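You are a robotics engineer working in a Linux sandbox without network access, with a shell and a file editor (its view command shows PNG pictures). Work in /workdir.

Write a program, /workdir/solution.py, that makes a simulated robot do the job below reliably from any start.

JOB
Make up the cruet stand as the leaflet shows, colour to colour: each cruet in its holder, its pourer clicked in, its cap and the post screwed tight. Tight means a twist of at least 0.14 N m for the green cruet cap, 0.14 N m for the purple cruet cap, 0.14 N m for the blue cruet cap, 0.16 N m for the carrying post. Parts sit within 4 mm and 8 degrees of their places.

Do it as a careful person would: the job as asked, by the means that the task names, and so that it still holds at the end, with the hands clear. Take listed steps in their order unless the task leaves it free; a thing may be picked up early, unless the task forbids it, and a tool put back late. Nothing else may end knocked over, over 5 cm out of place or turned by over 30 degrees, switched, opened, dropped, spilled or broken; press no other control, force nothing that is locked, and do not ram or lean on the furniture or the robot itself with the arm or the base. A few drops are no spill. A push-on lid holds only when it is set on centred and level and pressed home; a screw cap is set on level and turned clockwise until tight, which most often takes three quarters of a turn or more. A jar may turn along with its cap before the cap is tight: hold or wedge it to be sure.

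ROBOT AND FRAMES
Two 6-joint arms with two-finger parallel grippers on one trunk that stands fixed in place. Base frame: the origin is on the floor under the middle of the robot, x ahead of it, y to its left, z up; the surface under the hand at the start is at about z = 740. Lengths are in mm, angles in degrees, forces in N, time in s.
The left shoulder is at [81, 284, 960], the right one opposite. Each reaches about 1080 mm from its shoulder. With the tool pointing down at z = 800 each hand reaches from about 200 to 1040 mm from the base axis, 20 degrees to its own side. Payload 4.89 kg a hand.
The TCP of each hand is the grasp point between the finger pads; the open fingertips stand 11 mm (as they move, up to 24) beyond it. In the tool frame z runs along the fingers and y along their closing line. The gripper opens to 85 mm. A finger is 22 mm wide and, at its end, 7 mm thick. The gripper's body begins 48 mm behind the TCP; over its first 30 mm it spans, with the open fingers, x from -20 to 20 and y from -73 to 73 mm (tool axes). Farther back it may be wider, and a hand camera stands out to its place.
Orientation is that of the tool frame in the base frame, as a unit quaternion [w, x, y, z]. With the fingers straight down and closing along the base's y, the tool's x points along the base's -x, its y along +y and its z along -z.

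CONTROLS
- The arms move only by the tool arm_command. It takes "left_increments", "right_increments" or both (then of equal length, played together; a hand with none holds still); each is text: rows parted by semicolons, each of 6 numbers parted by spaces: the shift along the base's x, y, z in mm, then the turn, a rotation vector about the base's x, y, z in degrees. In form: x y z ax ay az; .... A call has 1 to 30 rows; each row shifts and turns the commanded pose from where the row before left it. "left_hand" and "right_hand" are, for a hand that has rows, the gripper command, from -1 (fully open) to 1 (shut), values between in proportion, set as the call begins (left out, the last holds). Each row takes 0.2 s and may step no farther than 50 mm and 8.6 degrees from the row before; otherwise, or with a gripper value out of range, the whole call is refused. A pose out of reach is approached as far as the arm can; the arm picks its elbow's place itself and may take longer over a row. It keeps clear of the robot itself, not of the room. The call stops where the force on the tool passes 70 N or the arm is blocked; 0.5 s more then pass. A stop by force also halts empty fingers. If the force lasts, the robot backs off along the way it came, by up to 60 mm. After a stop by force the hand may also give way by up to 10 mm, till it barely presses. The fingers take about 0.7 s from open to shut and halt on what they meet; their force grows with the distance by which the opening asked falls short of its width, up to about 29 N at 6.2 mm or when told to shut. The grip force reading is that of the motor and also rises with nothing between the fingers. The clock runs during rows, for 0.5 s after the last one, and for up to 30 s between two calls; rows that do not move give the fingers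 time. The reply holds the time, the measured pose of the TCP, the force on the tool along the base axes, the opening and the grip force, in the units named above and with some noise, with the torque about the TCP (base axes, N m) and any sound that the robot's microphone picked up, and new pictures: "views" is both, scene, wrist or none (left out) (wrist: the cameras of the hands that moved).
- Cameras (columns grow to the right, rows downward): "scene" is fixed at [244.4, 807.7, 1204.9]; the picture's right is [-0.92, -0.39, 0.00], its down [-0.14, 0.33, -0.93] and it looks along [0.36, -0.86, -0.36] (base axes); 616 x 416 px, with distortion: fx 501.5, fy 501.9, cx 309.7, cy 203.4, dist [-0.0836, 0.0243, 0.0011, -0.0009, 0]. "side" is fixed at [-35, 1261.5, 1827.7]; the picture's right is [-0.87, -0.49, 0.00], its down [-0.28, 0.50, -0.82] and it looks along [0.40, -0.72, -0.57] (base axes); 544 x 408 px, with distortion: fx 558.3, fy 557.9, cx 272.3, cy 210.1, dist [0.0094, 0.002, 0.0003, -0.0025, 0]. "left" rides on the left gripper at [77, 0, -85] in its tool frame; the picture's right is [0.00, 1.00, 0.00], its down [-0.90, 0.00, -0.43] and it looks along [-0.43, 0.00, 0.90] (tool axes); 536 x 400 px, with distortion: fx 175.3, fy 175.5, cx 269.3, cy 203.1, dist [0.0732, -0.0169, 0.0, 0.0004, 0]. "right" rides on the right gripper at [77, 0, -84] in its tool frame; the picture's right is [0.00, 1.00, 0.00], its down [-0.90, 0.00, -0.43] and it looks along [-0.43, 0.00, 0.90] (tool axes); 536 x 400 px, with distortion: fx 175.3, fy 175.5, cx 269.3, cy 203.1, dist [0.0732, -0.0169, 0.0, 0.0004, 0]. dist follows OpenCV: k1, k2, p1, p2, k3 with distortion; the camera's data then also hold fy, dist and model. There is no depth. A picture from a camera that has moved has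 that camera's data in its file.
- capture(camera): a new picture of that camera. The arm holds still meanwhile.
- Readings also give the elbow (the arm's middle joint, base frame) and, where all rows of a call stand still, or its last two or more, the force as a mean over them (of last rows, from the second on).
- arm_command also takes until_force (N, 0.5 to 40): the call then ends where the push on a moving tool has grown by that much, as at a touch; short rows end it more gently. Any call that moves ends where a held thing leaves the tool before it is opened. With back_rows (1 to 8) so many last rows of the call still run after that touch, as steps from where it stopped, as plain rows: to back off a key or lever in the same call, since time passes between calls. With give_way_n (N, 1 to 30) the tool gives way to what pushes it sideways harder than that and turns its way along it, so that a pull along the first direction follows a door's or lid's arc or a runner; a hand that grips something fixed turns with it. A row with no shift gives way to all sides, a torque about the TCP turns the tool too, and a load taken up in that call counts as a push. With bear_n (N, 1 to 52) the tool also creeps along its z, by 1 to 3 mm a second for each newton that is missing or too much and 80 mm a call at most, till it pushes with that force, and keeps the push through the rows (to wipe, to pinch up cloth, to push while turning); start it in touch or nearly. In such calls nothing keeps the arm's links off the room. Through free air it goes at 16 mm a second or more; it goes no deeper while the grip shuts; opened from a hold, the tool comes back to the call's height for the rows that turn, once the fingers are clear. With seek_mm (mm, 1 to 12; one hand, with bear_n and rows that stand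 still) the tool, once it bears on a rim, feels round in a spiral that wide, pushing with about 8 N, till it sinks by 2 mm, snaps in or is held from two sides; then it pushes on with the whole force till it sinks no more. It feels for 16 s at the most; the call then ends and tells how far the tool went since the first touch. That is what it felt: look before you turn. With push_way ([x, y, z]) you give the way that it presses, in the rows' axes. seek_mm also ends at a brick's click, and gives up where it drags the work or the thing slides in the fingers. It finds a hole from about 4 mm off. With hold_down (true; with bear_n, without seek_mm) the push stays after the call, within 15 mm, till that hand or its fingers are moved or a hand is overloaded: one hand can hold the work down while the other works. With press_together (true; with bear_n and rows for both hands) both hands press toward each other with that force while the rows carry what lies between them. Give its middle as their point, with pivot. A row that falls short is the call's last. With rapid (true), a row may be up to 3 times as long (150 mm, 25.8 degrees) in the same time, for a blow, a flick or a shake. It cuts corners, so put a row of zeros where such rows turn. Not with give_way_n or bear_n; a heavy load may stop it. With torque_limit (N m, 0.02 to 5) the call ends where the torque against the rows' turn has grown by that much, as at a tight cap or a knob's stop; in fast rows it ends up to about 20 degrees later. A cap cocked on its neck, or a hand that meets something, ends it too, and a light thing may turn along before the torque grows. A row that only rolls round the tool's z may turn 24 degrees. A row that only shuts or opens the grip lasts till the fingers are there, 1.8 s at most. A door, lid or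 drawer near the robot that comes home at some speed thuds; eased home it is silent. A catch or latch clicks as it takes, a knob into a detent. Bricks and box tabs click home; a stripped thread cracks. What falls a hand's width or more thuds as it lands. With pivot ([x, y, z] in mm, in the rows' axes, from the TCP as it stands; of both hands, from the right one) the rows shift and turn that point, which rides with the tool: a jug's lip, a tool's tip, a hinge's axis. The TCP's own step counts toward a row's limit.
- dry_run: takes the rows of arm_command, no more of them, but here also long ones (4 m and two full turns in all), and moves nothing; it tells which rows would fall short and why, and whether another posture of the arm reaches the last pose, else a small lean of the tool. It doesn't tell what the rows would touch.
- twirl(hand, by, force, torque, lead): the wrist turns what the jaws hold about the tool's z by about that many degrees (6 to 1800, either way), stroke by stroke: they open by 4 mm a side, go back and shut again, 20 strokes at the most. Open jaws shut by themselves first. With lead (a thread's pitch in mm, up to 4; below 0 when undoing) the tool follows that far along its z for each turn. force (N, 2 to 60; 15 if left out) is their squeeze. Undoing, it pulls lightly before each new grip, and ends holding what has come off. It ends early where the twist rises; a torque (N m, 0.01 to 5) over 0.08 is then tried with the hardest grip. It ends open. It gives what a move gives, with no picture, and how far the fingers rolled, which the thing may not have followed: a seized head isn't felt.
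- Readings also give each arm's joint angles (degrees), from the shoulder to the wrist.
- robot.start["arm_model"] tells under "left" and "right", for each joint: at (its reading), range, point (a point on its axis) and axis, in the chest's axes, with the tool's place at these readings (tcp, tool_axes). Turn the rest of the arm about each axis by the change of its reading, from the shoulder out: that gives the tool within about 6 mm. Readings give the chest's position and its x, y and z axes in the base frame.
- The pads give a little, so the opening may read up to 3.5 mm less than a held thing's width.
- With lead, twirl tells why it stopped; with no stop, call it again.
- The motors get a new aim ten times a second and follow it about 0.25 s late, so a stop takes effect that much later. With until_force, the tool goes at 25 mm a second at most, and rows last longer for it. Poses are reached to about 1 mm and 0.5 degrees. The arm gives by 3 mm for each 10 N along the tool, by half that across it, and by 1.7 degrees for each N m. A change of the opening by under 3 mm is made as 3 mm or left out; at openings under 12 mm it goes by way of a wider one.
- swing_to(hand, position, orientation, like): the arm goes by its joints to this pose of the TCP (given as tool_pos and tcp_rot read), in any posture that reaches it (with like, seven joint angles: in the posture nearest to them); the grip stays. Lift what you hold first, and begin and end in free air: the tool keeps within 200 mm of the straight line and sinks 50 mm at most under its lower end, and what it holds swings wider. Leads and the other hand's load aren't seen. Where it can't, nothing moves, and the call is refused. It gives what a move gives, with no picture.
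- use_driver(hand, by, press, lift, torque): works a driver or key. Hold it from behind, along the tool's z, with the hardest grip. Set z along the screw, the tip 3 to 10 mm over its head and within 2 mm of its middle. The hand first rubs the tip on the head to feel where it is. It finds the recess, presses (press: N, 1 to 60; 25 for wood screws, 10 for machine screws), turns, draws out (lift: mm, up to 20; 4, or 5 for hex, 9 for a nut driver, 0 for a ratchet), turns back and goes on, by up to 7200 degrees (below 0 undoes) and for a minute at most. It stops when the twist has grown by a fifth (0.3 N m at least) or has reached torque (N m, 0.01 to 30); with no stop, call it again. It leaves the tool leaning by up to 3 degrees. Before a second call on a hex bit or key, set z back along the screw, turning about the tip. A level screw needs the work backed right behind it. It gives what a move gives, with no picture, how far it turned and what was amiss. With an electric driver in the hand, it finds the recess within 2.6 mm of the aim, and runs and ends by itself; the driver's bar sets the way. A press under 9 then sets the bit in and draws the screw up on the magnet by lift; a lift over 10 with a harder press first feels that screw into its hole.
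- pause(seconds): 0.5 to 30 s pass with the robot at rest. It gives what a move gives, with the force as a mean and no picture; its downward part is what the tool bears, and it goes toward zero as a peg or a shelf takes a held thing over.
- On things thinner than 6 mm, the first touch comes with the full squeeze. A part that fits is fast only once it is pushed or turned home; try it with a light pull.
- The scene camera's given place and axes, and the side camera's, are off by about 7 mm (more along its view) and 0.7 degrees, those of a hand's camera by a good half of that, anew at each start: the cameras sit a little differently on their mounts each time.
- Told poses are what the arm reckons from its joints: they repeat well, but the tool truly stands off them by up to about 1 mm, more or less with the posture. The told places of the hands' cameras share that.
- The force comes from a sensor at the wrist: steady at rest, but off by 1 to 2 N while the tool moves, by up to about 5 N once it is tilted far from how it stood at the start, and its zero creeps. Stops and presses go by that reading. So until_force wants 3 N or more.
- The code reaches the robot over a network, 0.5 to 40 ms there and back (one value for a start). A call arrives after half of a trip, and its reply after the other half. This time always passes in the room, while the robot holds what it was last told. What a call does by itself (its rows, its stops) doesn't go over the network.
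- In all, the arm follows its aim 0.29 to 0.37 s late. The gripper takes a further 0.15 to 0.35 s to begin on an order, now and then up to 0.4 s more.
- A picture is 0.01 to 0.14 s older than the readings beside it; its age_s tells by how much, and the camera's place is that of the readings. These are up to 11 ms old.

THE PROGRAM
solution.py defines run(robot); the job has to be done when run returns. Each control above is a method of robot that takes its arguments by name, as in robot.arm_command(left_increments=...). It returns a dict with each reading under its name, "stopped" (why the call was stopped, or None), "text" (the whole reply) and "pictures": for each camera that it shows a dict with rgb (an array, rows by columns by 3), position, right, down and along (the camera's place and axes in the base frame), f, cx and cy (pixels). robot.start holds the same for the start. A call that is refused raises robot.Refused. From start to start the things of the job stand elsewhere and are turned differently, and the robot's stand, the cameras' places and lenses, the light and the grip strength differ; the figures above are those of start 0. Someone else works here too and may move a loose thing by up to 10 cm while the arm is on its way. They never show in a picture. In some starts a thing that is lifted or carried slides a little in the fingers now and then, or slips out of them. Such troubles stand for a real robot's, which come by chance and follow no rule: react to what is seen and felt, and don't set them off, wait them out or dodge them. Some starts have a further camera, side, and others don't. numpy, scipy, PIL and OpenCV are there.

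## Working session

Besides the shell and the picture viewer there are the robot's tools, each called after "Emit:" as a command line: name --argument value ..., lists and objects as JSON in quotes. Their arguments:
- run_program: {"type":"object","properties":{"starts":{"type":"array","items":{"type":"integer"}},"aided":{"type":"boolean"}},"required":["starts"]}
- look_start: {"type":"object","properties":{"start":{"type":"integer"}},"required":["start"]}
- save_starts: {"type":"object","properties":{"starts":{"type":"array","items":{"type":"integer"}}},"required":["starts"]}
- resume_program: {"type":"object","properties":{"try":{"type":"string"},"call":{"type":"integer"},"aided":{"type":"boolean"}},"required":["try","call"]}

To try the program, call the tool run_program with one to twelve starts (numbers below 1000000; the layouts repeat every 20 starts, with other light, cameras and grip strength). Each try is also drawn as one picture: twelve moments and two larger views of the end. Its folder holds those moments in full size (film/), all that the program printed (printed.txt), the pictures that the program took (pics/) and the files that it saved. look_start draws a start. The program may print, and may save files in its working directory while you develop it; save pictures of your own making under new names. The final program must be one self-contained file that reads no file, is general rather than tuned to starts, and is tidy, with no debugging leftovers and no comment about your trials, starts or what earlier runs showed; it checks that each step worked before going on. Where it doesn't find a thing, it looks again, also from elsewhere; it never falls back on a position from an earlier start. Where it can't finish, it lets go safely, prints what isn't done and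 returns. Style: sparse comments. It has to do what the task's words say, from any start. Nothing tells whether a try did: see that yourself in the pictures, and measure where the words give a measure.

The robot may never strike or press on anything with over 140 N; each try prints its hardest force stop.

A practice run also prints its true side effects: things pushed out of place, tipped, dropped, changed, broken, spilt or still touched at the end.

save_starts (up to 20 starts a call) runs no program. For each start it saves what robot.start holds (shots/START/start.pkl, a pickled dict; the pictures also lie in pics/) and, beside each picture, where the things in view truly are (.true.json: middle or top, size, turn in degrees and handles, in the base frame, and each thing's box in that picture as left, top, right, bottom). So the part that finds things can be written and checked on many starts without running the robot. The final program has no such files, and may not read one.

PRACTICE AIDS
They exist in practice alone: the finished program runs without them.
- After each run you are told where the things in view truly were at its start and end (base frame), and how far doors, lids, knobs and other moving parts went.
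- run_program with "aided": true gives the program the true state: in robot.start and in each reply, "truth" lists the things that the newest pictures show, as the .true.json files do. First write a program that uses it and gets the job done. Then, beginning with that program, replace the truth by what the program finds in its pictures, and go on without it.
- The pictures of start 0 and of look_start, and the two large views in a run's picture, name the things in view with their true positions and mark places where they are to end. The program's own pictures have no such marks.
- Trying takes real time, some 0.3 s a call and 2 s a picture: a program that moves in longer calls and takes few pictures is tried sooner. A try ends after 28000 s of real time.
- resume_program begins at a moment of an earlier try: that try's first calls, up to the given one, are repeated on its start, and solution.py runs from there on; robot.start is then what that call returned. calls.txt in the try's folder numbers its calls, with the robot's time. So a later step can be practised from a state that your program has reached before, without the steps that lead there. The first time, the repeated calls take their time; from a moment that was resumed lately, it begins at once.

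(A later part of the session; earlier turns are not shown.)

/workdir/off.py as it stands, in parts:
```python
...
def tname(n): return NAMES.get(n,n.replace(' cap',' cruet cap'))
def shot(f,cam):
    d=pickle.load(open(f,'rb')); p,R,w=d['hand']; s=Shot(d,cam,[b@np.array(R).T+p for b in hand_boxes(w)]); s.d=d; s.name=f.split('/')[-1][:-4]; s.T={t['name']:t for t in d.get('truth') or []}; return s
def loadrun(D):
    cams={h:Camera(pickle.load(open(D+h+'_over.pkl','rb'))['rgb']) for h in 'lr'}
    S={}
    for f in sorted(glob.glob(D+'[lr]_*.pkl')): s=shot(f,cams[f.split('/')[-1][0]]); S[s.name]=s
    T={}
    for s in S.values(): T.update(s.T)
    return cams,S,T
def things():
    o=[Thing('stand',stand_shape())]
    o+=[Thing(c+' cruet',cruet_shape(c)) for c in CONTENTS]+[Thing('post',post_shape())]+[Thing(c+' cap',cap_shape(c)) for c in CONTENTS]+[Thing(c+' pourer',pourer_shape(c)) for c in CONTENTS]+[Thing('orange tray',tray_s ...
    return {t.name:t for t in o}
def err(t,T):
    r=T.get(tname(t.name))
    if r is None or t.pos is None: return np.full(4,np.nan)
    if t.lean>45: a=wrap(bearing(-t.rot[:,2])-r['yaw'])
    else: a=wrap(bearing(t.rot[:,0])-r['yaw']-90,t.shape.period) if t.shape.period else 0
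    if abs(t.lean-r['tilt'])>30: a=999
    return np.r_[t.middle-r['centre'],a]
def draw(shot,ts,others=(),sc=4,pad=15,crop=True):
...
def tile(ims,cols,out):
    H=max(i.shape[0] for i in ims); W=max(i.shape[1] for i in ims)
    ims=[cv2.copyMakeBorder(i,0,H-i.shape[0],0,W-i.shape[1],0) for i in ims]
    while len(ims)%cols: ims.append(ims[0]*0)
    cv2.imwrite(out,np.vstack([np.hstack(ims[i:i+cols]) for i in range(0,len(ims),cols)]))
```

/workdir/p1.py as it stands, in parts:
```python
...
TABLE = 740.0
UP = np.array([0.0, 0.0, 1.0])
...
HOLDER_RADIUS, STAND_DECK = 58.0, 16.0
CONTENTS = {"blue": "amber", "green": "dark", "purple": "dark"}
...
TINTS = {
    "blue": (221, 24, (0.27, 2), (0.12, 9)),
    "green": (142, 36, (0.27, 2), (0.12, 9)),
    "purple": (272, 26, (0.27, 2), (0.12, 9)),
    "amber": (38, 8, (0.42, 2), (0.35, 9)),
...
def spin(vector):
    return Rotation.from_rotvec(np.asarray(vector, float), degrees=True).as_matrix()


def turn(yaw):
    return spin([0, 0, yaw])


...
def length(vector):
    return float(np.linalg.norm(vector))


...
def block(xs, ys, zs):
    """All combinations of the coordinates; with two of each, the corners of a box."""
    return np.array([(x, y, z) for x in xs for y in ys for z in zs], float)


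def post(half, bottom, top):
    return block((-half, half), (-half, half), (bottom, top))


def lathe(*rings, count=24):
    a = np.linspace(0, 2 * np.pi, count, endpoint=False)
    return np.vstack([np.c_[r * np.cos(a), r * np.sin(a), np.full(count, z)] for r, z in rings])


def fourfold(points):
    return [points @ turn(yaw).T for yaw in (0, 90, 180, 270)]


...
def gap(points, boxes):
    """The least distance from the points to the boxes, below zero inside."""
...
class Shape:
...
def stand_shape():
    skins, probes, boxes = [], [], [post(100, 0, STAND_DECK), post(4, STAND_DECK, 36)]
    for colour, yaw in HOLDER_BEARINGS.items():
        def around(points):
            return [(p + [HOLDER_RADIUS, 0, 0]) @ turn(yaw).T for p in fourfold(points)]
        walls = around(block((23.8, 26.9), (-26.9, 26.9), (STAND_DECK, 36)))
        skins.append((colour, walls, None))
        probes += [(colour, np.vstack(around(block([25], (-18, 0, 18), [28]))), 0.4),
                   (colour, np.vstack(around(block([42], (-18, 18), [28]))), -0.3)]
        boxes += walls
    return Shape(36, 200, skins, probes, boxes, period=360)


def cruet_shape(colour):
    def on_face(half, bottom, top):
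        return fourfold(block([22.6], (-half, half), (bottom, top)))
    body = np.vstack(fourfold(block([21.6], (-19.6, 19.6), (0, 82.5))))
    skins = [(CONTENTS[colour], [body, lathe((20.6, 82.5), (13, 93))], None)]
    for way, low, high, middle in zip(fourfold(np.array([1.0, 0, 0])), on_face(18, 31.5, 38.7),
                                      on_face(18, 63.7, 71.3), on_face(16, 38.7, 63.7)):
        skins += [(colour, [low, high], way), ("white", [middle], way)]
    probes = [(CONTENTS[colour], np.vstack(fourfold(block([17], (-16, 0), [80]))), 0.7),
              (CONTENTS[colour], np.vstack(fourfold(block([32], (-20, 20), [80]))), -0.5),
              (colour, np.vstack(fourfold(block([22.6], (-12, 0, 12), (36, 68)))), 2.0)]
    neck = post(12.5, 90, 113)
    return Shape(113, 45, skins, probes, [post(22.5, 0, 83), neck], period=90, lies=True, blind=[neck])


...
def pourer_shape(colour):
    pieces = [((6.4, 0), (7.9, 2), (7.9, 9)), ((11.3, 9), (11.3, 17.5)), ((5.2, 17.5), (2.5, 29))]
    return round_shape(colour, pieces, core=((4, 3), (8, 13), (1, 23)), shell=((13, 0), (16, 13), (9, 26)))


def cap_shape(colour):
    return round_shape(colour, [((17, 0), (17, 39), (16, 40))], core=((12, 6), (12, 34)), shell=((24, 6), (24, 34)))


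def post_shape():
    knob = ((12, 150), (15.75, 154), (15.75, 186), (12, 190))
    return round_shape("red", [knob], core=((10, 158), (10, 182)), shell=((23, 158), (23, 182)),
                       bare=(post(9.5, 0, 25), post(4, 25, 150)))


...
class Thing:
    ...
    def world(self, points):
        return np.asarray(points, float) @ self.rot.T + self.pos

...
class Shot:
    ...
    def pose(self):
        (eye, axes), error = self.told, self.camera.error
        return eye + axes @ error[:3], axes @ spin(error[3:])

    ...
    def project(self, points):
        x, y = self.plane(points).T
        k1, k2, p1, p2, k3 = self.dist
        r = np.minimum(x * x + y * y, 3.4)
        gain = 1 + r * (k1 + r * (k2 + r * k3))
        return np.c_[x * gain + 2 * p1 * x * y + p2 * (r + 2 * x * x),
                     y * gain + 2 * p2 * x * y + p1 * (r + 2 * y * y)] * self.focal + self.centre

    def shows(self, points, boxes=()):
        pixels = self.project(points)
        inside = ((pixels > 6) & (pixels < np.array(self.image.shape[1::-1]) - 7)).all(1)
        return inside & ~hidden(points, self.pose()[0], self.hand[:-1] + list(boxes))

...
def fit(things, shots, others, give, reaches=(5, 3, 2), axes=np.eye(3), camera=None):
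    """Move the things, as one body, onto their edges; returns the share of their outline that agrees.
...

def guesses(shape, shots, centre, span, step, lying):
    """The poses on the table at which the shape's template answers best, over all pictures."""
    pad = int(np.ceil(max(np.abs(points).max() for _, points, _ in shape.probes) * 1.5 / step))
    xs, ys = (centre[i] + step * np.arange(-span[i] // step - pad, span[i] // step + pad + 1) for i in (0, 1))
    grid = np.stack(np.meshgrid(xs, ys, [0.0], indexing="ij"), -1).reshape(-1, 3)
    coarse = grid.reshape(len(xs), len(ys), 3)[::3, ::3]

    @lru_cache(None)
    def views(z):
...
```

```bash
cd /workdir; python - <<'E'
s=open('p1.py').read()
s=s.replace('''        walls = around(block((23.8, 26.9), (-26.9, 26.9), (STAND_DECK, 36)))
        skins.append((colour, walls, None))
''','''        wall = [block((23.8, 26.9), (-26.9, 26.9), [15.5]), block([23.8], (-23.8, 23.8), [32.5]),
                block((25.4, 26.9), (-26.9, 26.9), [35.5])]
        skins.append((colour, around(np.vstack(wall)), None))
''').replace("        boxes += walls\n","        boxes += around(block((23.8, 26.9), (-26.9, 26.9), (STAND_DECK, 36)))\n")
open('p1.py','w').write(s)
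E
cat > t4.py <<'E'
from off import *
import copy
def find(t,sh,others,centre,span,step,log):
    res=[]
    for lying in (False,True)[:1+t.shape.lies]:
        for pos,rot,sc in guesses(t.shape,sh,centre,span,step,lying):
            c=copy.copy(t); c.pos,c.rot=pos,rot
            q=fit([c],sh,others,(6,6,3,0,0,15 if lying or t.shape.period else 0),(4,2,2))
            res.append((q,sc,c))
    res.sort(key=lambda r:-r[0])
    if res: t.pos,t.rot=res[0][2].pos,res[0][2].rot
    return res
fixes={}
for s in map(int,sys.argv[1:]):
    cams,S,T=loadrun('runs/009_start%d/'%s); W=things(); st=W['stand']; r=T['cruet stand']; st.pos=np.r_[r['centre'][:2],740]; st.rot=turn(r['yaw']+90)
    for h in 'lr': fit([st],[S[h+'_'+k] for k in('cal0','cal1','cal2','cal3','side')],[],(10,10,3,0,0,5),(8,5,3,2,2),camera=cams[h])
    sh=[S[h+'_'+k] for h in 'lr' for k in('over','side','cal0','cal3')]
    print('==',s)
    for n,t in W.items():
        if n=='stand': continue
        t0=time.time(); res=find(t,sh,[o for o in W.values() if o.pos is not None and o is not t],(640,0),(300,560),4,0)
        good=[r for r in res if np.abs(err(r[2],T)[:3]).max()<12 and abs(err(r[2],T)[3])<45]; bad=[r for r in res if r not in good]
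        f=lambda R:' '.join('%.2f/%.2f%s'%(r[0],r[1],'L' if r[2].lean>45 else '') for r in R[:3])
        print('%-14s'%n,err(t,T),'good',f(good[:1]),'bad',f(bad),'t %.1f'%(time.time()-t0))
E
python t4.py 41 44 46 49
```

```text
== 41
blue cruet     [-0.19  1.25 -0.69  0.44] good 0.59/0.83 bad 0.18/0.92L 0.16/0.92L 0.14/1.00 t 2.1
green cruet    [-0.55  1.02 -0.52 -0.81] good 0.69/0.75 bad 0.21/0.68 0.21/1.06L 0.20/0.72 t 2.1
purple cruet   [-0.81  1.14  0.15 -0.06] good 0.61/0.70 bad 0.19/1.20L 0.16/0.79 0.14/1.20L t 2.2
post           [-1.38  1.91 -0.08  0.  ] good 0.91/0.62 bad 0.11/0.22L 0.00/0.22L 0.00/0.22L t 1.4
blue cap       [-0.34  0.81 -1.98  0.  ] good 0.93/0.68 bad 0.54/0.69L 0.54/0.69L 0.14/0.41L t 0.8
green cap      [-0.17  0.75 -2.11  0.  ] good 0.89/0.59 bad 0.58/0.74L 0.58/0.74L 0.43/0.43L t 0.8
purple cap     [-0.19  0.8  -2.08  0.  ] good 0.90/0.61 bad 0.61/0.73L 0.61/0.73L 0.55/0.44L t 0.8
blue pourer    [-0.85  0.82 -0.99 89.15] good  bad 0.75/0.65L 0.55/0.36 0.48/0.62 t 0.9
green pourer   [-0.39  0.93 -0.87  0.  ] good 0.79/0.61 bad 0.64/0.60L 0.62/0.60L 0.00/0.34 t 0.9
purple pourer  [-0.32  0.99 -1.03  0.  ] good 0.84/0.64 bad 0.65/0.63L 0.63/0.63L 0.00/0.36 t 0.9
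orange tray    [ 1.9  -1.89 -4.79 -0.07] good 0.70/0.88 bad 0.31/0.49 t 0.3
cream tray     [ 1.43  3.38 -2.56  0.48] good 0.38/0.80 bad  t 0.2
== 44
blue cruet     [ 1.02  0.24  0.25 -0.12] good 0.52/0.72 bad 0.17/0.90L 0.16/0.90L 0.14/1.16L t 2.1
green cruet    [ 1.13  0.54  0.32 -0.83] good 0.61/0.66 bad 0.19/0.75 0.10/0.56 0.10/1.00L t 2.3
purple cruet   [ 0.93  0.01  0.64 -1.43] good 0.59/0.63 bad 0.17/1.15L 0.16/1.15L 0.14/1.06L t 2.1
post           [0.27 0.54 0.52 0.  ] good 0.86/0.74 bad 0.10/0.20L 0.05/0.21L 0.00/0.21L t 1.4
blue cap       [ 1.7   0.21 -0.39  0.  ] good 0.84/0.62 bad 0.48/0.68L 0.47/0.68L 0.45/0.38L t 0.8
green cap      [ 1.79 -0.01 -0.89  0.  ] good 0.76/0.54 bad 0.51/0.64L 0.51/0.64L 0.34/0.38L t 0.8
purple cap     [ 1.58 -0.22 -1.38  0.  ] good 0.74/0.56 bad 0.51/0.68L 0.51/0.68L 0.48/0.45L t 0.8
blue pourer    [ -3.46   2.02   5.41 999.  ] good  bad 0.81/0.29 0.57/0.44L 0.00/0.32 t 0.9
green pourer   [1.97 0.26 1.01 0.  ] good 0.69/0.60 bad 0.59/0.52L 0.57/0.52L 0.00/0.40L t 0.9
purple pourer  [1.66 0.97 1.19 0.  ] good 0.68/0.58 bad 0.56/0.55L 0.53/0.55L 0.00/0.43L t 0.9
orange tray    [ 3.5  -1.91 -3.46  0.1 ] good 0.59/0.96 bad  t 0.2
cream tray     [ 4.16  4.8   3.86 -0.6 ] good 0.41/0.83 bad  t 0.2
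== 46
blue cruet     [ 2.3  -0.08  0.6  -0.22] good 0.55/0.79 bad 0.19/1.03 0.14/1.22L 0.13/1.22L t 2.1
green cruet    [ 1.16 -0.59  1.21  0.31] good 0.55/0.57 bad 0.24/1.03L 0.21/0.66 0.21/1.03L t 2.1
purple cruet   [ 0.93 -0.74  1.1   0.05] good 0.61/0.64 bad 0.22/1.18L 0.18/1.18L 0.17/0.78 t 2.1
post           [ 2.05  0.84 -0.07  0.  ] good 0.85/0.66 bad 0.15/0.25L 0.13/0.27L 0.00/0.27L t 1.3
blue cap       [ 1.39 -1.12 -0.93  0.  ] good 0.88/0.70 bad 0.50/0.67L 0.49/0.67L 0.18/0.45L t 0.8
green cap      [ 1.93 -1.65 -1.59  0.  ] good 0.78/0.57 bad 0.49/0.67L 0.49/0.67L 0.30/0.39L t 0.8
purple cap     [ 0.85 -1.42 -1.33  0.  ] good 0.84/0.60 bad 0.50/0.73L 0.50/0.73L 0.42/0.44L t 0.8
blue pourer    [ 0.51 -1.82 -0.66 -0.85] good 0.76/0.68L bad 0.59/0.64 0.55/0.68L 0.00/0.41L t 0.8
green pourer   [ 1.54 -1.79 -0.17  0.  ] good 0.78/0.69 bad 0.58/0.60L 0.56/0.60L 0.00/0.41L t 0.8
purple pourer  [ 1.64 -1.48 -0.06  0.  ] good 0.82/0.68 bad 0.58/0.63L 0.58/0.63L 0.00/0.45L t 0.9
orange tray    [ 3.4  -4.   -4.58 -0.45] good 0.67/0.96 bad  t 0.2
cream tray     [ 2.26 10.01 -8.69 -0.49] good 0.37/0.83 bad  t 0.2
== 49
blue cruet     [ 2.36  1.41 -0.81 -0.2 ] good 0.37/0.61 bad 0.15/0.87L 0.13/1.06L 0.12/1.06L t 2.1
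green cruet    [ 1.51  1.59 -0.25  0.53] good 0.54/0.56 bad 0.13/0.62 0.10/0.56 0.10/0.96L t 2.1
purple cruet   [ 1.75  1.62  0.36 -0.61] good 0.47/0.63 bad 0.20/1.03L 0.17/0.78 0.10/1.01L t 2.1
post           [ 3.11  0.74 -0.01  0.  ] good 0.69/0.75 bad 0.33/0.23L 0.23/0.24L 0.00/0.24L t 1.3
blue cap       [ 2.05 -0.58 -2.9   0.  ] good 0.87/0.60 bad 0.52/0.70L 0.51/0.70L 0.50/0.39L t 0.8
green cap      [ 1.98 -1.12 -3.36  0.  ] good 0.77/0.52 bad 0.56/0.70L 0.55/0.70L 0.42/0.39L t 0.8
purple cap     [ 1.8  -1.78 -3.33  0.  ] good 0.75/0.56 bad 0.55/0.74L 0.55/0.74L 0.46/0.45L t 0.8
blue pourer    [-1.17 -0.95 -2.1  -1.53] good 0.77/0.75L bad 0.71/0.46L 0.67/0.75L 0.66/0.66 t 0.8
green pourer   [ 0.92  0.03 -1.64  0.  ] good 0.78/0.54 bad 0.69/0.45L 0.65/0.55L 0.59/0.55L t 0.9
purple pourer  [ 92.59 -64.36  -7.01 999.  ] good 0.71/0.62 bad 0.71/0.45L 0.61/0.60L 0.57/0.60L t 0.9
orange tray    [ 2.6  -2.1  -4.7  -0.35] good 0.69/0.85 bad  t 0.2
cream tray     [ 4.75  6.54 -3.41 -0.89] good 0.41/0.74 bad  t 0.2
```

```bash
cd /workdir; cat > t5.py <<'E'
from off import *
import copy
from t4f import *
ims=[]
for s in map(int,sys.argv[1:]):
    cams,S,T,W=calibrated(s)
    for n,k in(('blue cruet','l_vinegarcruet'),('green cruet','l_lightsoycruet'),('purple cruet','l_darksoycruet'),('post','l_carryingpost'),('blue pourer','r_bluepourer'),('purple pourer','r_purplepourer'),('green cap','r_greencruetcap')):
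        t=W[n]; sh=[S[k+'0'],S[k+'1']]; others=[o for o in W.values() if o is not t and o.pos is not None and 'pourer' not in o.name]
        t0=time.time(); res=find(t,sh,others,t.middle,(130,130),2.5,0)
        f=lambda R:' '.join('%.2f/%.2f%s'%(r[0],r[1],'L' if r[2].lean>45 else '') for r in R)
        print(s,'%-14s'%n,err(t,T),f(res[:5]),'t %.1f'%(time.time()-t0))
        if 'cruet' in n or n=='blue pourer' or n=='post': ims.append(draw(sh[1],[t],others,sc=4 if 'pourer' not in n else 8,pad=8))
tile(ims[:15],5,'v/a.png')
E
python - <<'E'
s=open('/workdir/t4.py').read()
open('/workdir/t4f.py','w').write(s[:s.index('fixes={}')]+'''
def settruth(t,r):
    t.rot=turn(r['yaw']+90) if r['tilt']<45 else turn(r['yaw']+180)@spin([0,90,0]); t.pos=np.array(r['centre'],float)-t.rot[:,2]*t.shape.height/2
def calibrated(s):
    cams,S,T=loadrun('runs/009_start%d/'%s); W=things(); st=W['stand']
    for n,t in W.items():
        if tname(n) in T: settruth(t,T[tname(n)])
    for h in 'lr': fit([st],[S[h+'_'+k] for k in('cal0','cal1','cal2','cal3','side')],[],(10,10,3,0,0,5),(8,5,3,2,2),camera=cams[h])
    return cams,S,T,W
''')
E
python t5.py 41 44 49
```

```text
41 blue cruet     [-0.85  1.08 -0.03 -0.78] 0.37/0.55 0.10/0.50L 0.08/0.49L 0.08/0.49L 0.08/0.50L t 0.4
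41 green cruet    [ 36.22  88.95 -35.84 999.  ] 0.35/0.56L 0.35/0.52 0.19/0.63 0.09/0.53 0.09/0.56L t 0.4
41 purple cruet   [-0.6   1.27 -0.59 -0.23] 0.39/0.56 0.34/0.55 0.12/0.47L 0.07/0.47L 0.07/0.47L t 0.4
41 post           [-1.52  1.31 -2.46  0.  ] 0.66/0.85 0.18/0.28L 0.17/0.28L 0.00/0.28L 0.00/0.28L t 0.3
41 blue pourer    [-1.35  0.66 -0.84 90.05] 0.87/0.76L 0.58/0.76L 0.53/0.72 t 0.1
41 purple pourer  [-0.72  1.03 -0.6   0.  ] 0.76/0.76 0.43/0.75L 0.41/0.75L t 0.1
41 green cap      [-0.91  0.94 -1.99  0.  ] 0.52/0.67 0.32/0.60L 0.32/0.60L t 0.1
44 blue cruet     [ 0.77 -0.28  1.78 -0.3 ] 0.41/0.61 0.13/0.52L 0.10/0.52L 0.08/0.53L 0.08/0.53L t 0.4
44 green cruet    [  31.92 -100.65  -39.21  999.  ] 0.18/0.73L 0.16/0.78L 0.15/0.73L 0.13/0.78L 0.12/0.61 t 0.5
44 purple cruet   [ -0.93 -99.72  -0.06  -0.35] 0.49/0.55 0.38/0.60 0.19/0.37 0.12/0.52L 0.10/0.51L t 0.4
44 post           [ 1.48  1.07 -2.47  0.  ] 0.76/0.84 0.00/0.33L 0.00/0.33L 0.00/0.33L 0.00/0.33L t 0.3
44 blue pourer    [ -4.     2.35   3.99 999.  ] 0.60/0.68 0.50/0.75L 0.44/0.75L t 0.1
44 purple pourer  [0.32 0.5  0.34 0.  ] 0.82/0.76 0.56/0.73L 0.47/0.73L t 0.1
44 green cap      [ 0.93  0.31 -2.65  0.  ] 0.48/0.67 0.35/0.61L 0.30/0.61L 0.17/0.39L 0.12/0.39L t 0.1
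49 blue cruet     [-116.11 -120.28  -25.04  999.  ] 0.24/1.32L 0.17/1.32L 0.17/1.08 0.16/0.86 0.11/0.85L t 0.4
49 green cruet    [-0.57  1.37 -0.06  0.13] 0.38/0.47 0.27/0.57L 0.10/0.56 0.09/0.40 0.06/0.57L t 0.4
49 purple cruet   [-0.11  1.23 -0.41 -0.05] 0.38/0.56 0.15/0.49L 0.14/0.32 0.11/0.49L 0.11/0.31 t 0.4
49 post           [ 0.55  1.18 -3.87  0.  ] 0.65/0.84 0.00/0.32L 0.00/0.32L 0.00/0.31L 0.00/0.31L t 0.3
49 blue pourer    [-0.42  0.14  0.35  0.81] 0.87/0.79L 0.61/0.72 0.52/0.79L t 0.1
49 purple pourer  [0.1  0.43 0.74 0.  ] 0.79/0.75 0.58/0.74L 0.47/0.74L t 0.1
49 green cap      [-0.12  0.29 -1.43  0.  ] 0.50/0.67 0.32/0.54L 0.31/0.54L 0.20/0.35L 0.19/0.35L t 0.1
```

View /workdir/v/a.png

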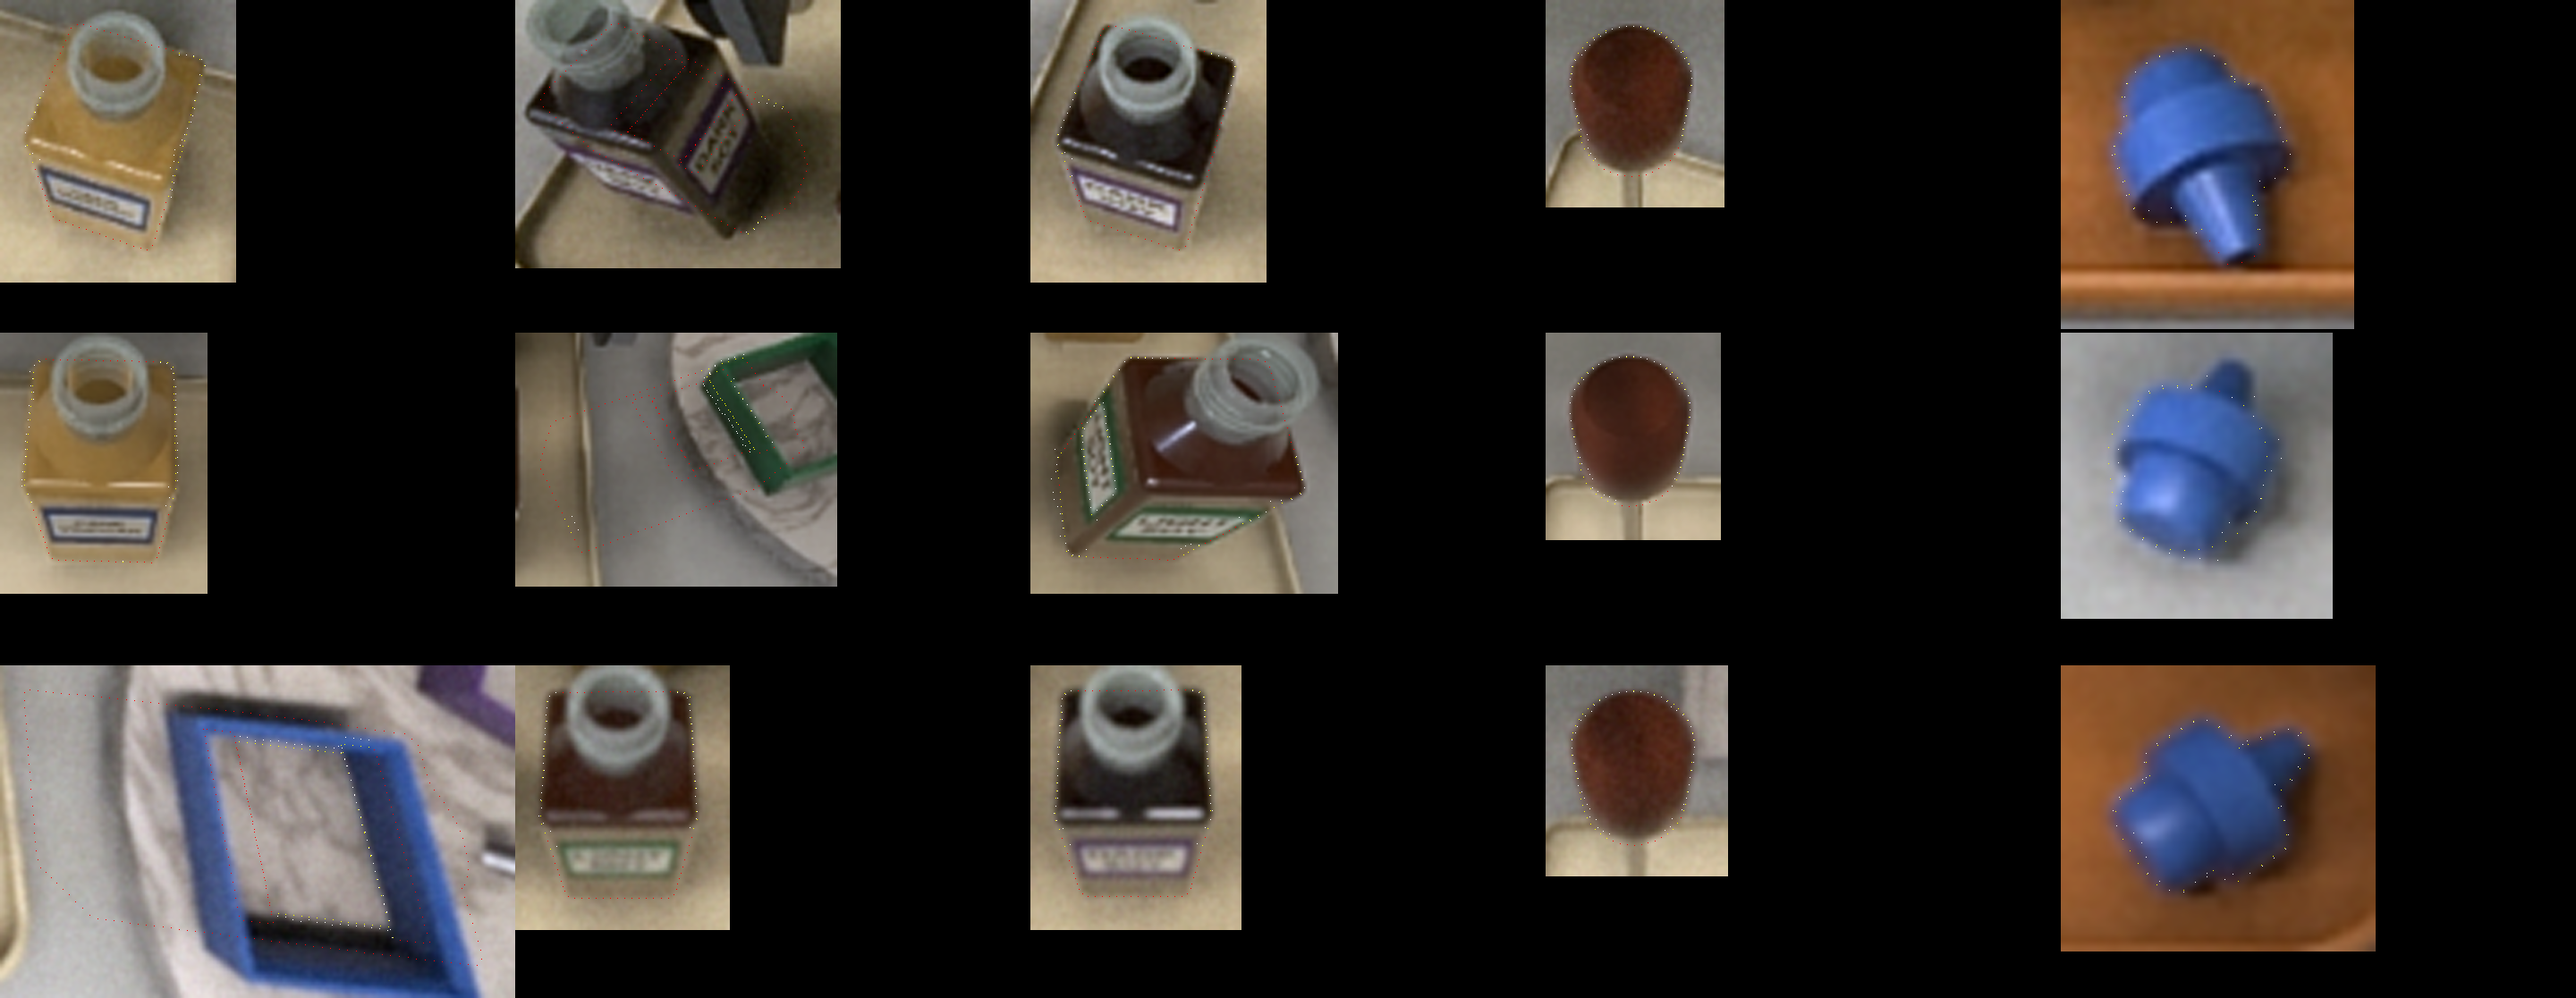

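```bash
cd /workdir; cat > t6.py <<'E'
from t4f import *
D=[calibrated(s) for s in (41,43,45,46,48,49,52)]
def run(items,mk,p,steps,give):
    def ev(p,pr=False,gz=0):
        Q=[];E=[]
        for cams,S,T,W in D:
            for n,ks in items:
                t=W[n]; old=t.shape; t.shape=mk(n.split()[0],*p); settruth(t,T[tname(n)]); t.pos[2]=W['stand'].pos[2]+4; 
                g=list(give); g[2]=gz
                Q.append(fit([t],[S[k] for k in ks],[o for o in W.values() if o is not t and o.pos is not None and o.name!='blue pourer'],g,(3,2))); E.append(err(t,T)-err(W['stand'],T)*[1,1,1,0])
        if pr: print(items[0][0],np.array(p),'q %.3f min %.2f'%(np.mean(Q),min(Q)),np.mean(E,0),np.std(E,0),flush=True)
        return np.mean(Q)
    p=np.array(p,float); best=ev(p,1)
    for it in range(4):
        for i,d in enumerate(steps):
            for sg in(1,-1):
                q=p.copy(); q[i]+=d*sg; v=ev(q)
                if v>best+.0005: best,p=v,q; break
    ev(p,1); ev(p,1,4); return p
def cap(c,r0,r1,z0,z1,ch): s=cap_shape(c); s.skins=[(c,[lathe((r0,z0),(r1,z1-ch),(r1-ch,z1))],None)]; return s
def knob(c,r,z0,z1,a,b): s=post_shape(); s.skins=[('red',[lathe((r-a,z0),(r,z0+a),(r,z1-b),(r-b,z1))],None)]; return s
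def pourer(c,r0,r1,r2,z0,z1,z2,z3): s=pourer_shape(c); s.skins=[(c,[lathe((r0-1.5,z0),(r0,z0+2),(r0,9)),lathe((r1,z1),(r1,z2)),lathe((5.2,z2),(r2,z3))],None)]; return s
def cruet(c,hw,z,ch,lw,z0,z1,z2,z3,ww,th):
    s=cruet_shape(c); f=lambda h,a,b:fourfold(block([22.6],(-h,h),(a,b)))
    s.skins=[(CONTENTS[c],[np.vstack(fourfold(block([hw],(ch-hw,hw-ch),(z-th,z)))),lathe((20,z),(13,93))],None)]
    for way,lo,hi,mid in zip(fourfold(np.array([1.,0,0])),f(lw,z0,z1),f(lw,z2,z3),f(ww,z1,z2)): s.skins+=[(c,[lo,hi],way),('white',[mid],way)]
    return s
w=sys.argv[1]
if w=='a':
  run([(c+' cap',['r_greencruetcap0','r_greencruetcap1','r_purplepourer1']) for c in CONTENTS],cap,(17,17,0,40,1),(.3,.3,.7,.7,.5),(4,4,0,0,0,0))
  run([('post',['l_carryingpost0','l_carryingpost1','l_over'])],knob,(15.75,150,190,4,4),(.3,1,1,1,1),(4,4,0,0,0,0))
  run([(c+' pourer',['r_purplepourer0','r_purplepourer1','r_greencruetcap1']) for c in('green','purple')],pourer,(7.9,11.3,2.5,0,9,17.5,29),(.3,.3,.3,.7,.5,.5,.7),(4,4,0,0,0,0))
else:
  run([(c+' cruet',['l_'+k+'0','l_'+k+'1','l_cal3']) for c,k in(('blue','vinegarcruet'),('green','lightsoycruet'),('purple','darksoycruet'))],cruet,(21.6,82.5,2,18,31.5,38.7,63.7,71.3,16,2),(.3,.7,.7,.4,1,.7,.7,1,.4,1),(4,4,0,0,0,5))
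E
export OMP_NUM_THREADS=1; python t6.py a & python t6.py b; wait
```

```text
blue cap [17. 17.  0. 40.  1.] q 0.624 min 0.49 [-0.58  0.69  0.    0.  ] [0.58 0.33 0.   0.  ]
blue cruet [21.6 82.5  2.  18.  31.5 38.7 63.7 71.3 16.   2. ] q 0.731 min 0.52 [-0.6   0.87  0.5   0.3 ] [0.8  0.79 0.   0.57]
blue cap [17.  17.   1.4 40.   1. ] q 0.632 min 0.50 [-0.67  0.79  0.    0.  ] [0.56 0.31 0.   0.  ]
blue cap [17.  17.   1.4 40.   1. ] q 0.635 min 0.52 [-0.61  0.75 -0.04  0.  ] [0.64 0.34 0.55 0.  ]
post [ 15.75 150.   190.     4.     4.  ] q 0.678 min 0.59 [-0.5   0.42  0.    0.  ] [0.74 0.72 0.   0.  ]
post [ 15.45 151.   189.     5.     4.  ] q 0.860 min 0.81 [-0.24  0.61  0.    0.  ] [0.75 0.72 0.   0.  ]
post [ 15.45 151.   189.     5.     4.  ] q 0.863 min 0.82 [-0.32  0.58  0.14  0.  ] [0.68 0.68 0.52 0.  ]
green pourer [ 7.9 11.3  2.5  0.   9.  17.5 29. ] q 0.685 min 0.49 [-0.11  0.62  0.5   0.  ] [0.38 0.36 0.   0.  ]
green pourer [ 7.9 11.6  2.5  0.7  9.5 17.5 29.7] q 0.714 min 0.49 [-0.21  0.57  0.5   0.  ] [0.37 0.33 0.   0.  ]
green pourer [ 7.9 11.6  2.5  0.7  9.5 17.5 29.7] q 0.717 min 0.49 [-0.23  0.58  0.69  0.  ] [0.38 0.3  0.27 0.  ]
blue cruet [21.9 83.2  2.7 17.6 32.5 40.1 64.4 72.3 16.   2. ] q 0.781 min 0.65 [-0.9   0.46  0.5   0.25] [0.88 0.79 0.   0.47]
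blue cruet [21.9 83.2  2.7 17.6 32.5 40.1 64.4 72.3 16.   2. ] q 0.797 min 0.69 [-0.84  0.53  0.34  0.28] [0.86 0.63 0.57 0.49]
```

```bash
cd /workdir; python - <<'E'
s=open('p1.py').read()
a=s.index("    body = np.vstack(fourfold(block([21.6]"); b=s.index("    neck = post(12.5")
s=s[:a]+'''    top = np.vstack(fourfold(block([21.9], (-19.2, 19.2), (81, 83))))
    skins = [(CONTENTS[colour], [top, lathe((20, 83), (13, 93))], UP)]
    for way, low, high, middle in zip(fourfold(np.array([1.0, 0, 0])), on_face(17.6, 32.3, 39.8),
                                      on_face(17.6, 64.2, 72), on_face(16, 39.8, 64.2)):
        skins += [(colour, [low, high], way), ("white", [middle], way)]
    probes = [(CONTENTS[colour], np.vstack(fourfold(block([18], (-17, 0), [82]))), 1.0),
              (CONTENTS[colour], np.vstack(fourfold(block([29], (-15, 15), [82]))), -1.0),
              (colour, np.vstack(fourfold(block([22.6], (-12, 0, 12), (36, 68)))), 4.0)]
'''+s[b:]
s=s.replace("((12, 150), (15.75, 154), (15.75, 186), (12, 190))","((10.5, 151), (15.5, 156), (15.5, 185), (11.5, 189))")
s=s.replace("[((6.4, 0), (7.9, 2), (7.9, 9)), ((11.3, 9), (11.3, 17.5)), ((5.2, 17.5), (2.5, 29))]","[((6.4, 0), (7.9, 2), (7.9, 9)), ((11.4, 9), (11.4, 17.2)), ((5.2, 17.2), (2.5, 29))]")
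open('p1.py','w').write(s)
E
cat > t7.py <<'E'
from t4f import *
ims=[]
for s in (41,46):
    cams,S,T,W=calibrated(s)
    for n,ks in(('green cap',['r_greencruetcap0','r_greencruetcap1']),('purple pourer',['r_purplepourer0','r_purplepourer1'])):
        t=W[n]; q=fit([t],[S[k] for k in ks],[],(4,4,3,0,0,0)); print(q,err(t,T)); ims+=[draw(S[k],[t],sc=8,pad=6) for k in ks]
tile(ims,4,'v/a.png')
E
python t7.py
```

```text
0.5126953606318204 [-1.01  0.97 -1.82  0.  ]
0.7742167398703013 [-0.82  1.02 -0.38  0.  ]
0.4697932826079975 [ 1.91 -1.34 -1.64  0.  ]
0.8554983064143699 [ 1.54 -1.72  0.7   0.  ]
```

View /workdir/v/a.png

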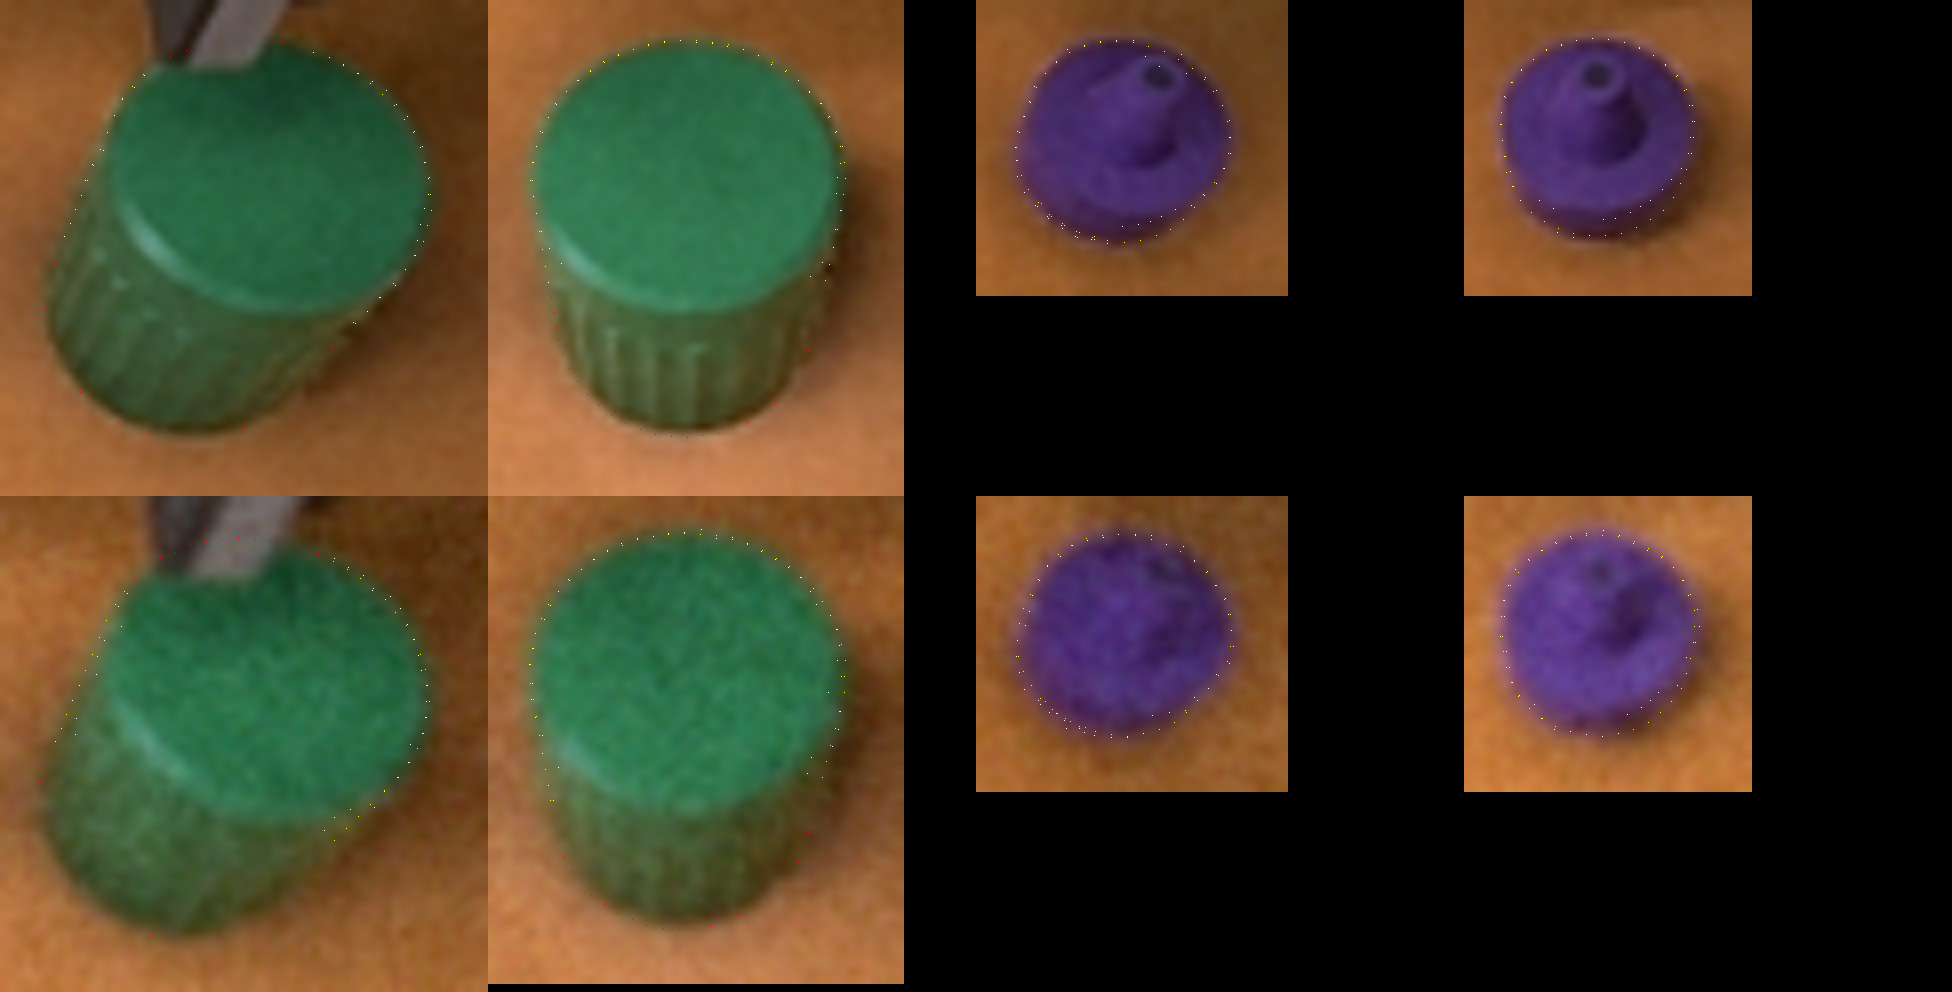

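```bash
cd /workdir; python - <<'E'
s=open('p1.py').read()
s=s.replace('"green": (142, 36,','"green": (130, 52,').replace('"purple": (272, 26,','"purple": (290, 44,').replace('"blue": (221, 24, (0.27, 2)','"blue": (218, 26, (0.25, 2)')
s=s.replace("(-18, 0, 18), [28]))), 0.4)","(-18, 0, 18), [28]))), 1.2)").replace("(-18, 18), [28]))), -0.3)","(-18, 18), [28]))), -0.9)")
a=s.index("def guesses(")
s=s[:a]+'''class Template:
    """Scores a shape's coarse template at every cell of a patch of the table, over several pictures."""

    def __init__(self, shots, centre, span, step):
        self.shots, self.step, self.pad = shots, step, int(135 / step)
        self.xs, self.ys = (np.arange(c - s - 135, c + s + 135, step) for c, s in zip(centre, span))
        self.views, self.layer = lru_cache(None)(self.views), lru_cache(None)(self.layer)

    def views(self, z):
        xs, ys = self.xs[::3], self.ys[::3]

        def fine(values):
            return cv2.warpAffine(values.reshape(len(xs), len(ys), -1).astype(np.float32), 3 * np.eye(2, 3),
                                  (len(self.ys), len(self.xs)), borderMode=cv2.BORDER_REPLICATE)
        points = np.stack(np.meshgrid(xs, ys, [z], indexing="ij"), -1).reshape(-1, 3)
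        return [(shot, fine(shot.project(points)), fine(shot.shows(points))) for shot in self.shots]

    def layer(self, tint, z):
        views = self.views(z)
        total = sum(cv2.remap(shot.tint(tint), pixels, None, cv2.INTER_LINEAR) * seen for shot, pixels, seen in views)
        return total / np.maximum(sum(seen for _, _, seen in views), min(2, len(views)))

    def score(self, shape, rot, level):
        sums = {}
        for tint, points, weight in shape.probes:
            for x, y, z in (points - shape.height / 2 * UP) @ rot.T:
                i, j = self.pad + round(x / self.step), self.pad + round(y / self.step)
                patch = self.layer(tint, 4 * round((level + z) / 4))[i:i - 2 * self.pad, j:j - 2 * self.pad]
                sums[tint] = sums.get(tint, 0) + weight / len(points) * patch
        return np.min(list(sums.values()), 0)

    def guesses(self, shape, lying):
        """For each peak, best first: its score, the shape's middle there and its likely attitudes."""
        if lying:
            rots = [turn(yaw) @ spin([0, 90, 0]) for yaw in range(0, 360, 15 if shape.height < 60 else 5)]
        else:
            rots = [turn(yaw) for yaw in np.arange(0, shape.period or 1, 5 if shape.width > 100 else 10)]
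        level = TABLE + 2 + (shape.width if lying else shape.height) / 2
        scores = np.array([self.score(shape, rot, level) for rot in rots])
        best, clear = scores.max(0), round(20 / self.step)
        while best.max() > 0.12:
            i, j = np.unravel_index(best.argmax(), best.shape)
            others = (0, 180) + (60, 120, 240, 300) * (shape.height < 60) if lying else (0,)
            yield (best[i, j], np.array([self.xs[i + self.pad], self.ys[j + self.pad], level]),
                   [turn(yaw) @ rots[scores[:, i, j].argmax()] for yaw in others])
            best[max(i - clear, 0):i + clear + 1, max(j - clear, 0):j + clear + 1] = 0


def search(thing, template, others):
    """The poses in which the thing may be, as copies of it with their quality, best first."""
    shape, found = thing.shape, []
    taken = [box for other in others if other.shape.lies for box in other.boxes]
    for lying in (False, True)[:1 + shape.lies]:
        peaks = (peak for peak in template.guesses(shape, lying) if gap(peak[1][None], taken) > 3)
        for _, (score, middle, rots) in zip(range(3), peaks):
            for rot in rots:
                guess = Thing(thing.name, shape)
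                guess.pos, guess.rot = middle - rot[:, 2] * shape.height / 2, rot
                shots = sorted(template.shots, key=lambda shot: length(shot.pose()[0] - middle))[:4]
                quality = fit([guess], shots, others, (6, 6, 4, 0, 0, 25 if lying or shape.period else 0), (4, 3, 2))
                if -4 < guess.world(shape.cloud)[:, 2].min() - TABLE < STAND_DECK + 5 or not shape.lies:
                    found.append((quality * min(1, score / 0.4), guess))
    return sorted(found, key=lambda pair: -pair[0])
'''
open('p1.py','w').write(s)
s=open('t4f.py').read()
a=s.index('def find'); b=s.index('def settruth')
open('t4f.py','w').write(s[:a]+s[b:])
E
cat > t4.py <<'E'
from t4f import *
def report(tag,t,res,T,out):
    def ok(c):
        e=err(c,T); return np.abs(e[:3]).max()<(12 if 'tray' in t.name else 6) and (abs(e[3])<20 or (c.lean>45 and e[3]!=999))
    g=[r for r in res if ok(r[1])]; b=[r for r in res if not ok(r[1])]
    out.setdefault((tag,t.name.split()[-1]+('L' if t.name=='blue pourer' else '')),[]).append((g[0][0] if g else 0,b[0][0] if b else 0,*(err(g[0][1],T)-err(W['stand'],T)*[1,1,1,0] if g else [np.nan]*4)))
    if not g or (b and b[0][0]>g[0][0]-.08): print(s,tag,t.name,'good',[round(r[0],2) for r in g[:1]],'bad',[(round(r[0],2),err(r[1],T).round()) for r in b[:1]])
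out={}
for s in map(int,sys.argv[1:]):
    cams,S,T,W=calibrated(s); t0=time.time()
    tp=Template([S[h+'_'+k] for h in 'lr' for k in('over','side','cal0','cal3')],(640,0),(300,560),4); known=[W['stand']]
    for n,t in W.items():
        if n=='stand' or tname(n) not in T: continue
        res=search(t,tp,known); report('wide',t,res,T,out); known.append(t)
    t1=time.time()
    for n,k in(('blue cruet','l_vinegarcruet'),('green cruet','l_lightsoycruet'),('purple cruet','l_darksoycruet'),('post','l_carryingpost'),('blue pourer','r_bluepourer'),('purple pourer','r_purplepourer'),('green cap','r_greencruetcap')):
        t=W[n]; res=search(t,Template([S[k+'0'],S[k+'1']],t.middle,(130,130),2.5),[o for o in known if o is not t]); report('near',t,res,T,out)
print('time',t1-t0,time.time()-t1)
for k,a in out.items():
    a=np.array(a); print(k,'good min %.2f med %.2f bad max %.2f margin %.2f'%(a[:,0].min(),np.median(a[:,0]),a[:,1].max(),(a[:,0]-a[:,1]).min()),np.nanmean(a[:,2:],0),np.nanstd(a[:,2:],0))
E
export OMP_NUM_THREADS=1; python t4.py 41 42 43 44 45 46 > v/o1.txt & python t4.py 47 48 49 50 51 52 > v/o2.txt; wait; cat v/o1.txt v/o2.txt
```

```text
47 wide green cruet good [] bad [(np.float32(0.18), array([ 3., -2., -2., 38.]))]Traceback (most recent call last):
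  File "/workdir/t4.py", line 14, in <module>
    res=search(t,tp,known); report('wide',t,res,T,out); known.append(t)
  File "/workdir/p1.py", line 451, in search
    for _, (score, middle, rots) in zip(range(3), peaks):
                                    ~~~^^^^^^^^^^^^^^^^^
  File "/workdir/p1.py", line 450, in <genexpr>
    peaks = (peak for peak in template.guesses(shape, lying) if gap(peak[1][None], taken) > 3)
                              ~~~~~~~~~~~~~~~~^^^^^^^^^^^^^^
  File "/workdir/p1.py", line 439, in guesses
    others = (0, 180) + (60, 120, 240, 300) * (shape.height < 60) if lying else (0,)
                        ~~~~~~~~~~~~~~~~~~~~^~~~~~~~~~~~~~~~~~~~~
TypeError: can't multiply sequence by non-int of type 'numpy.bool'
Traceback (most recent call last):
  File "/workdir/t4.py", line 14, in <module>
    res=search(t,tp,known); report('wide',t,res,T,out); known.append(t)
  File "/workdir/p1.py", line 451, in search
    for _, (score, middle, rots) in zip(range(3), peaks):
                                    ~~~^^^^^^^^^^^^^^^^^
  File "/workdir/p1.py", line 450, in <genexpr>
    peaks = (peak for peak in template.guesses(shape, lying) if gap(peak[1][None], taken) > 3)
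                              ~~~~~~~~~~~~~~~~^^^^^^^^^^^^^^
  File "/workdir/p1.py", line 439, in guesses
    others = (0, 180) + (60, 120, 240, 300) * (shape.height < 60) if lying else (0,)
                        ~~~~~~~~~~~~~~~~~~~~^~~~~~~~~~~~~~~~~~~~~
TypeError: can't multiply sequence by non-int of type 'numpy.bool'
```

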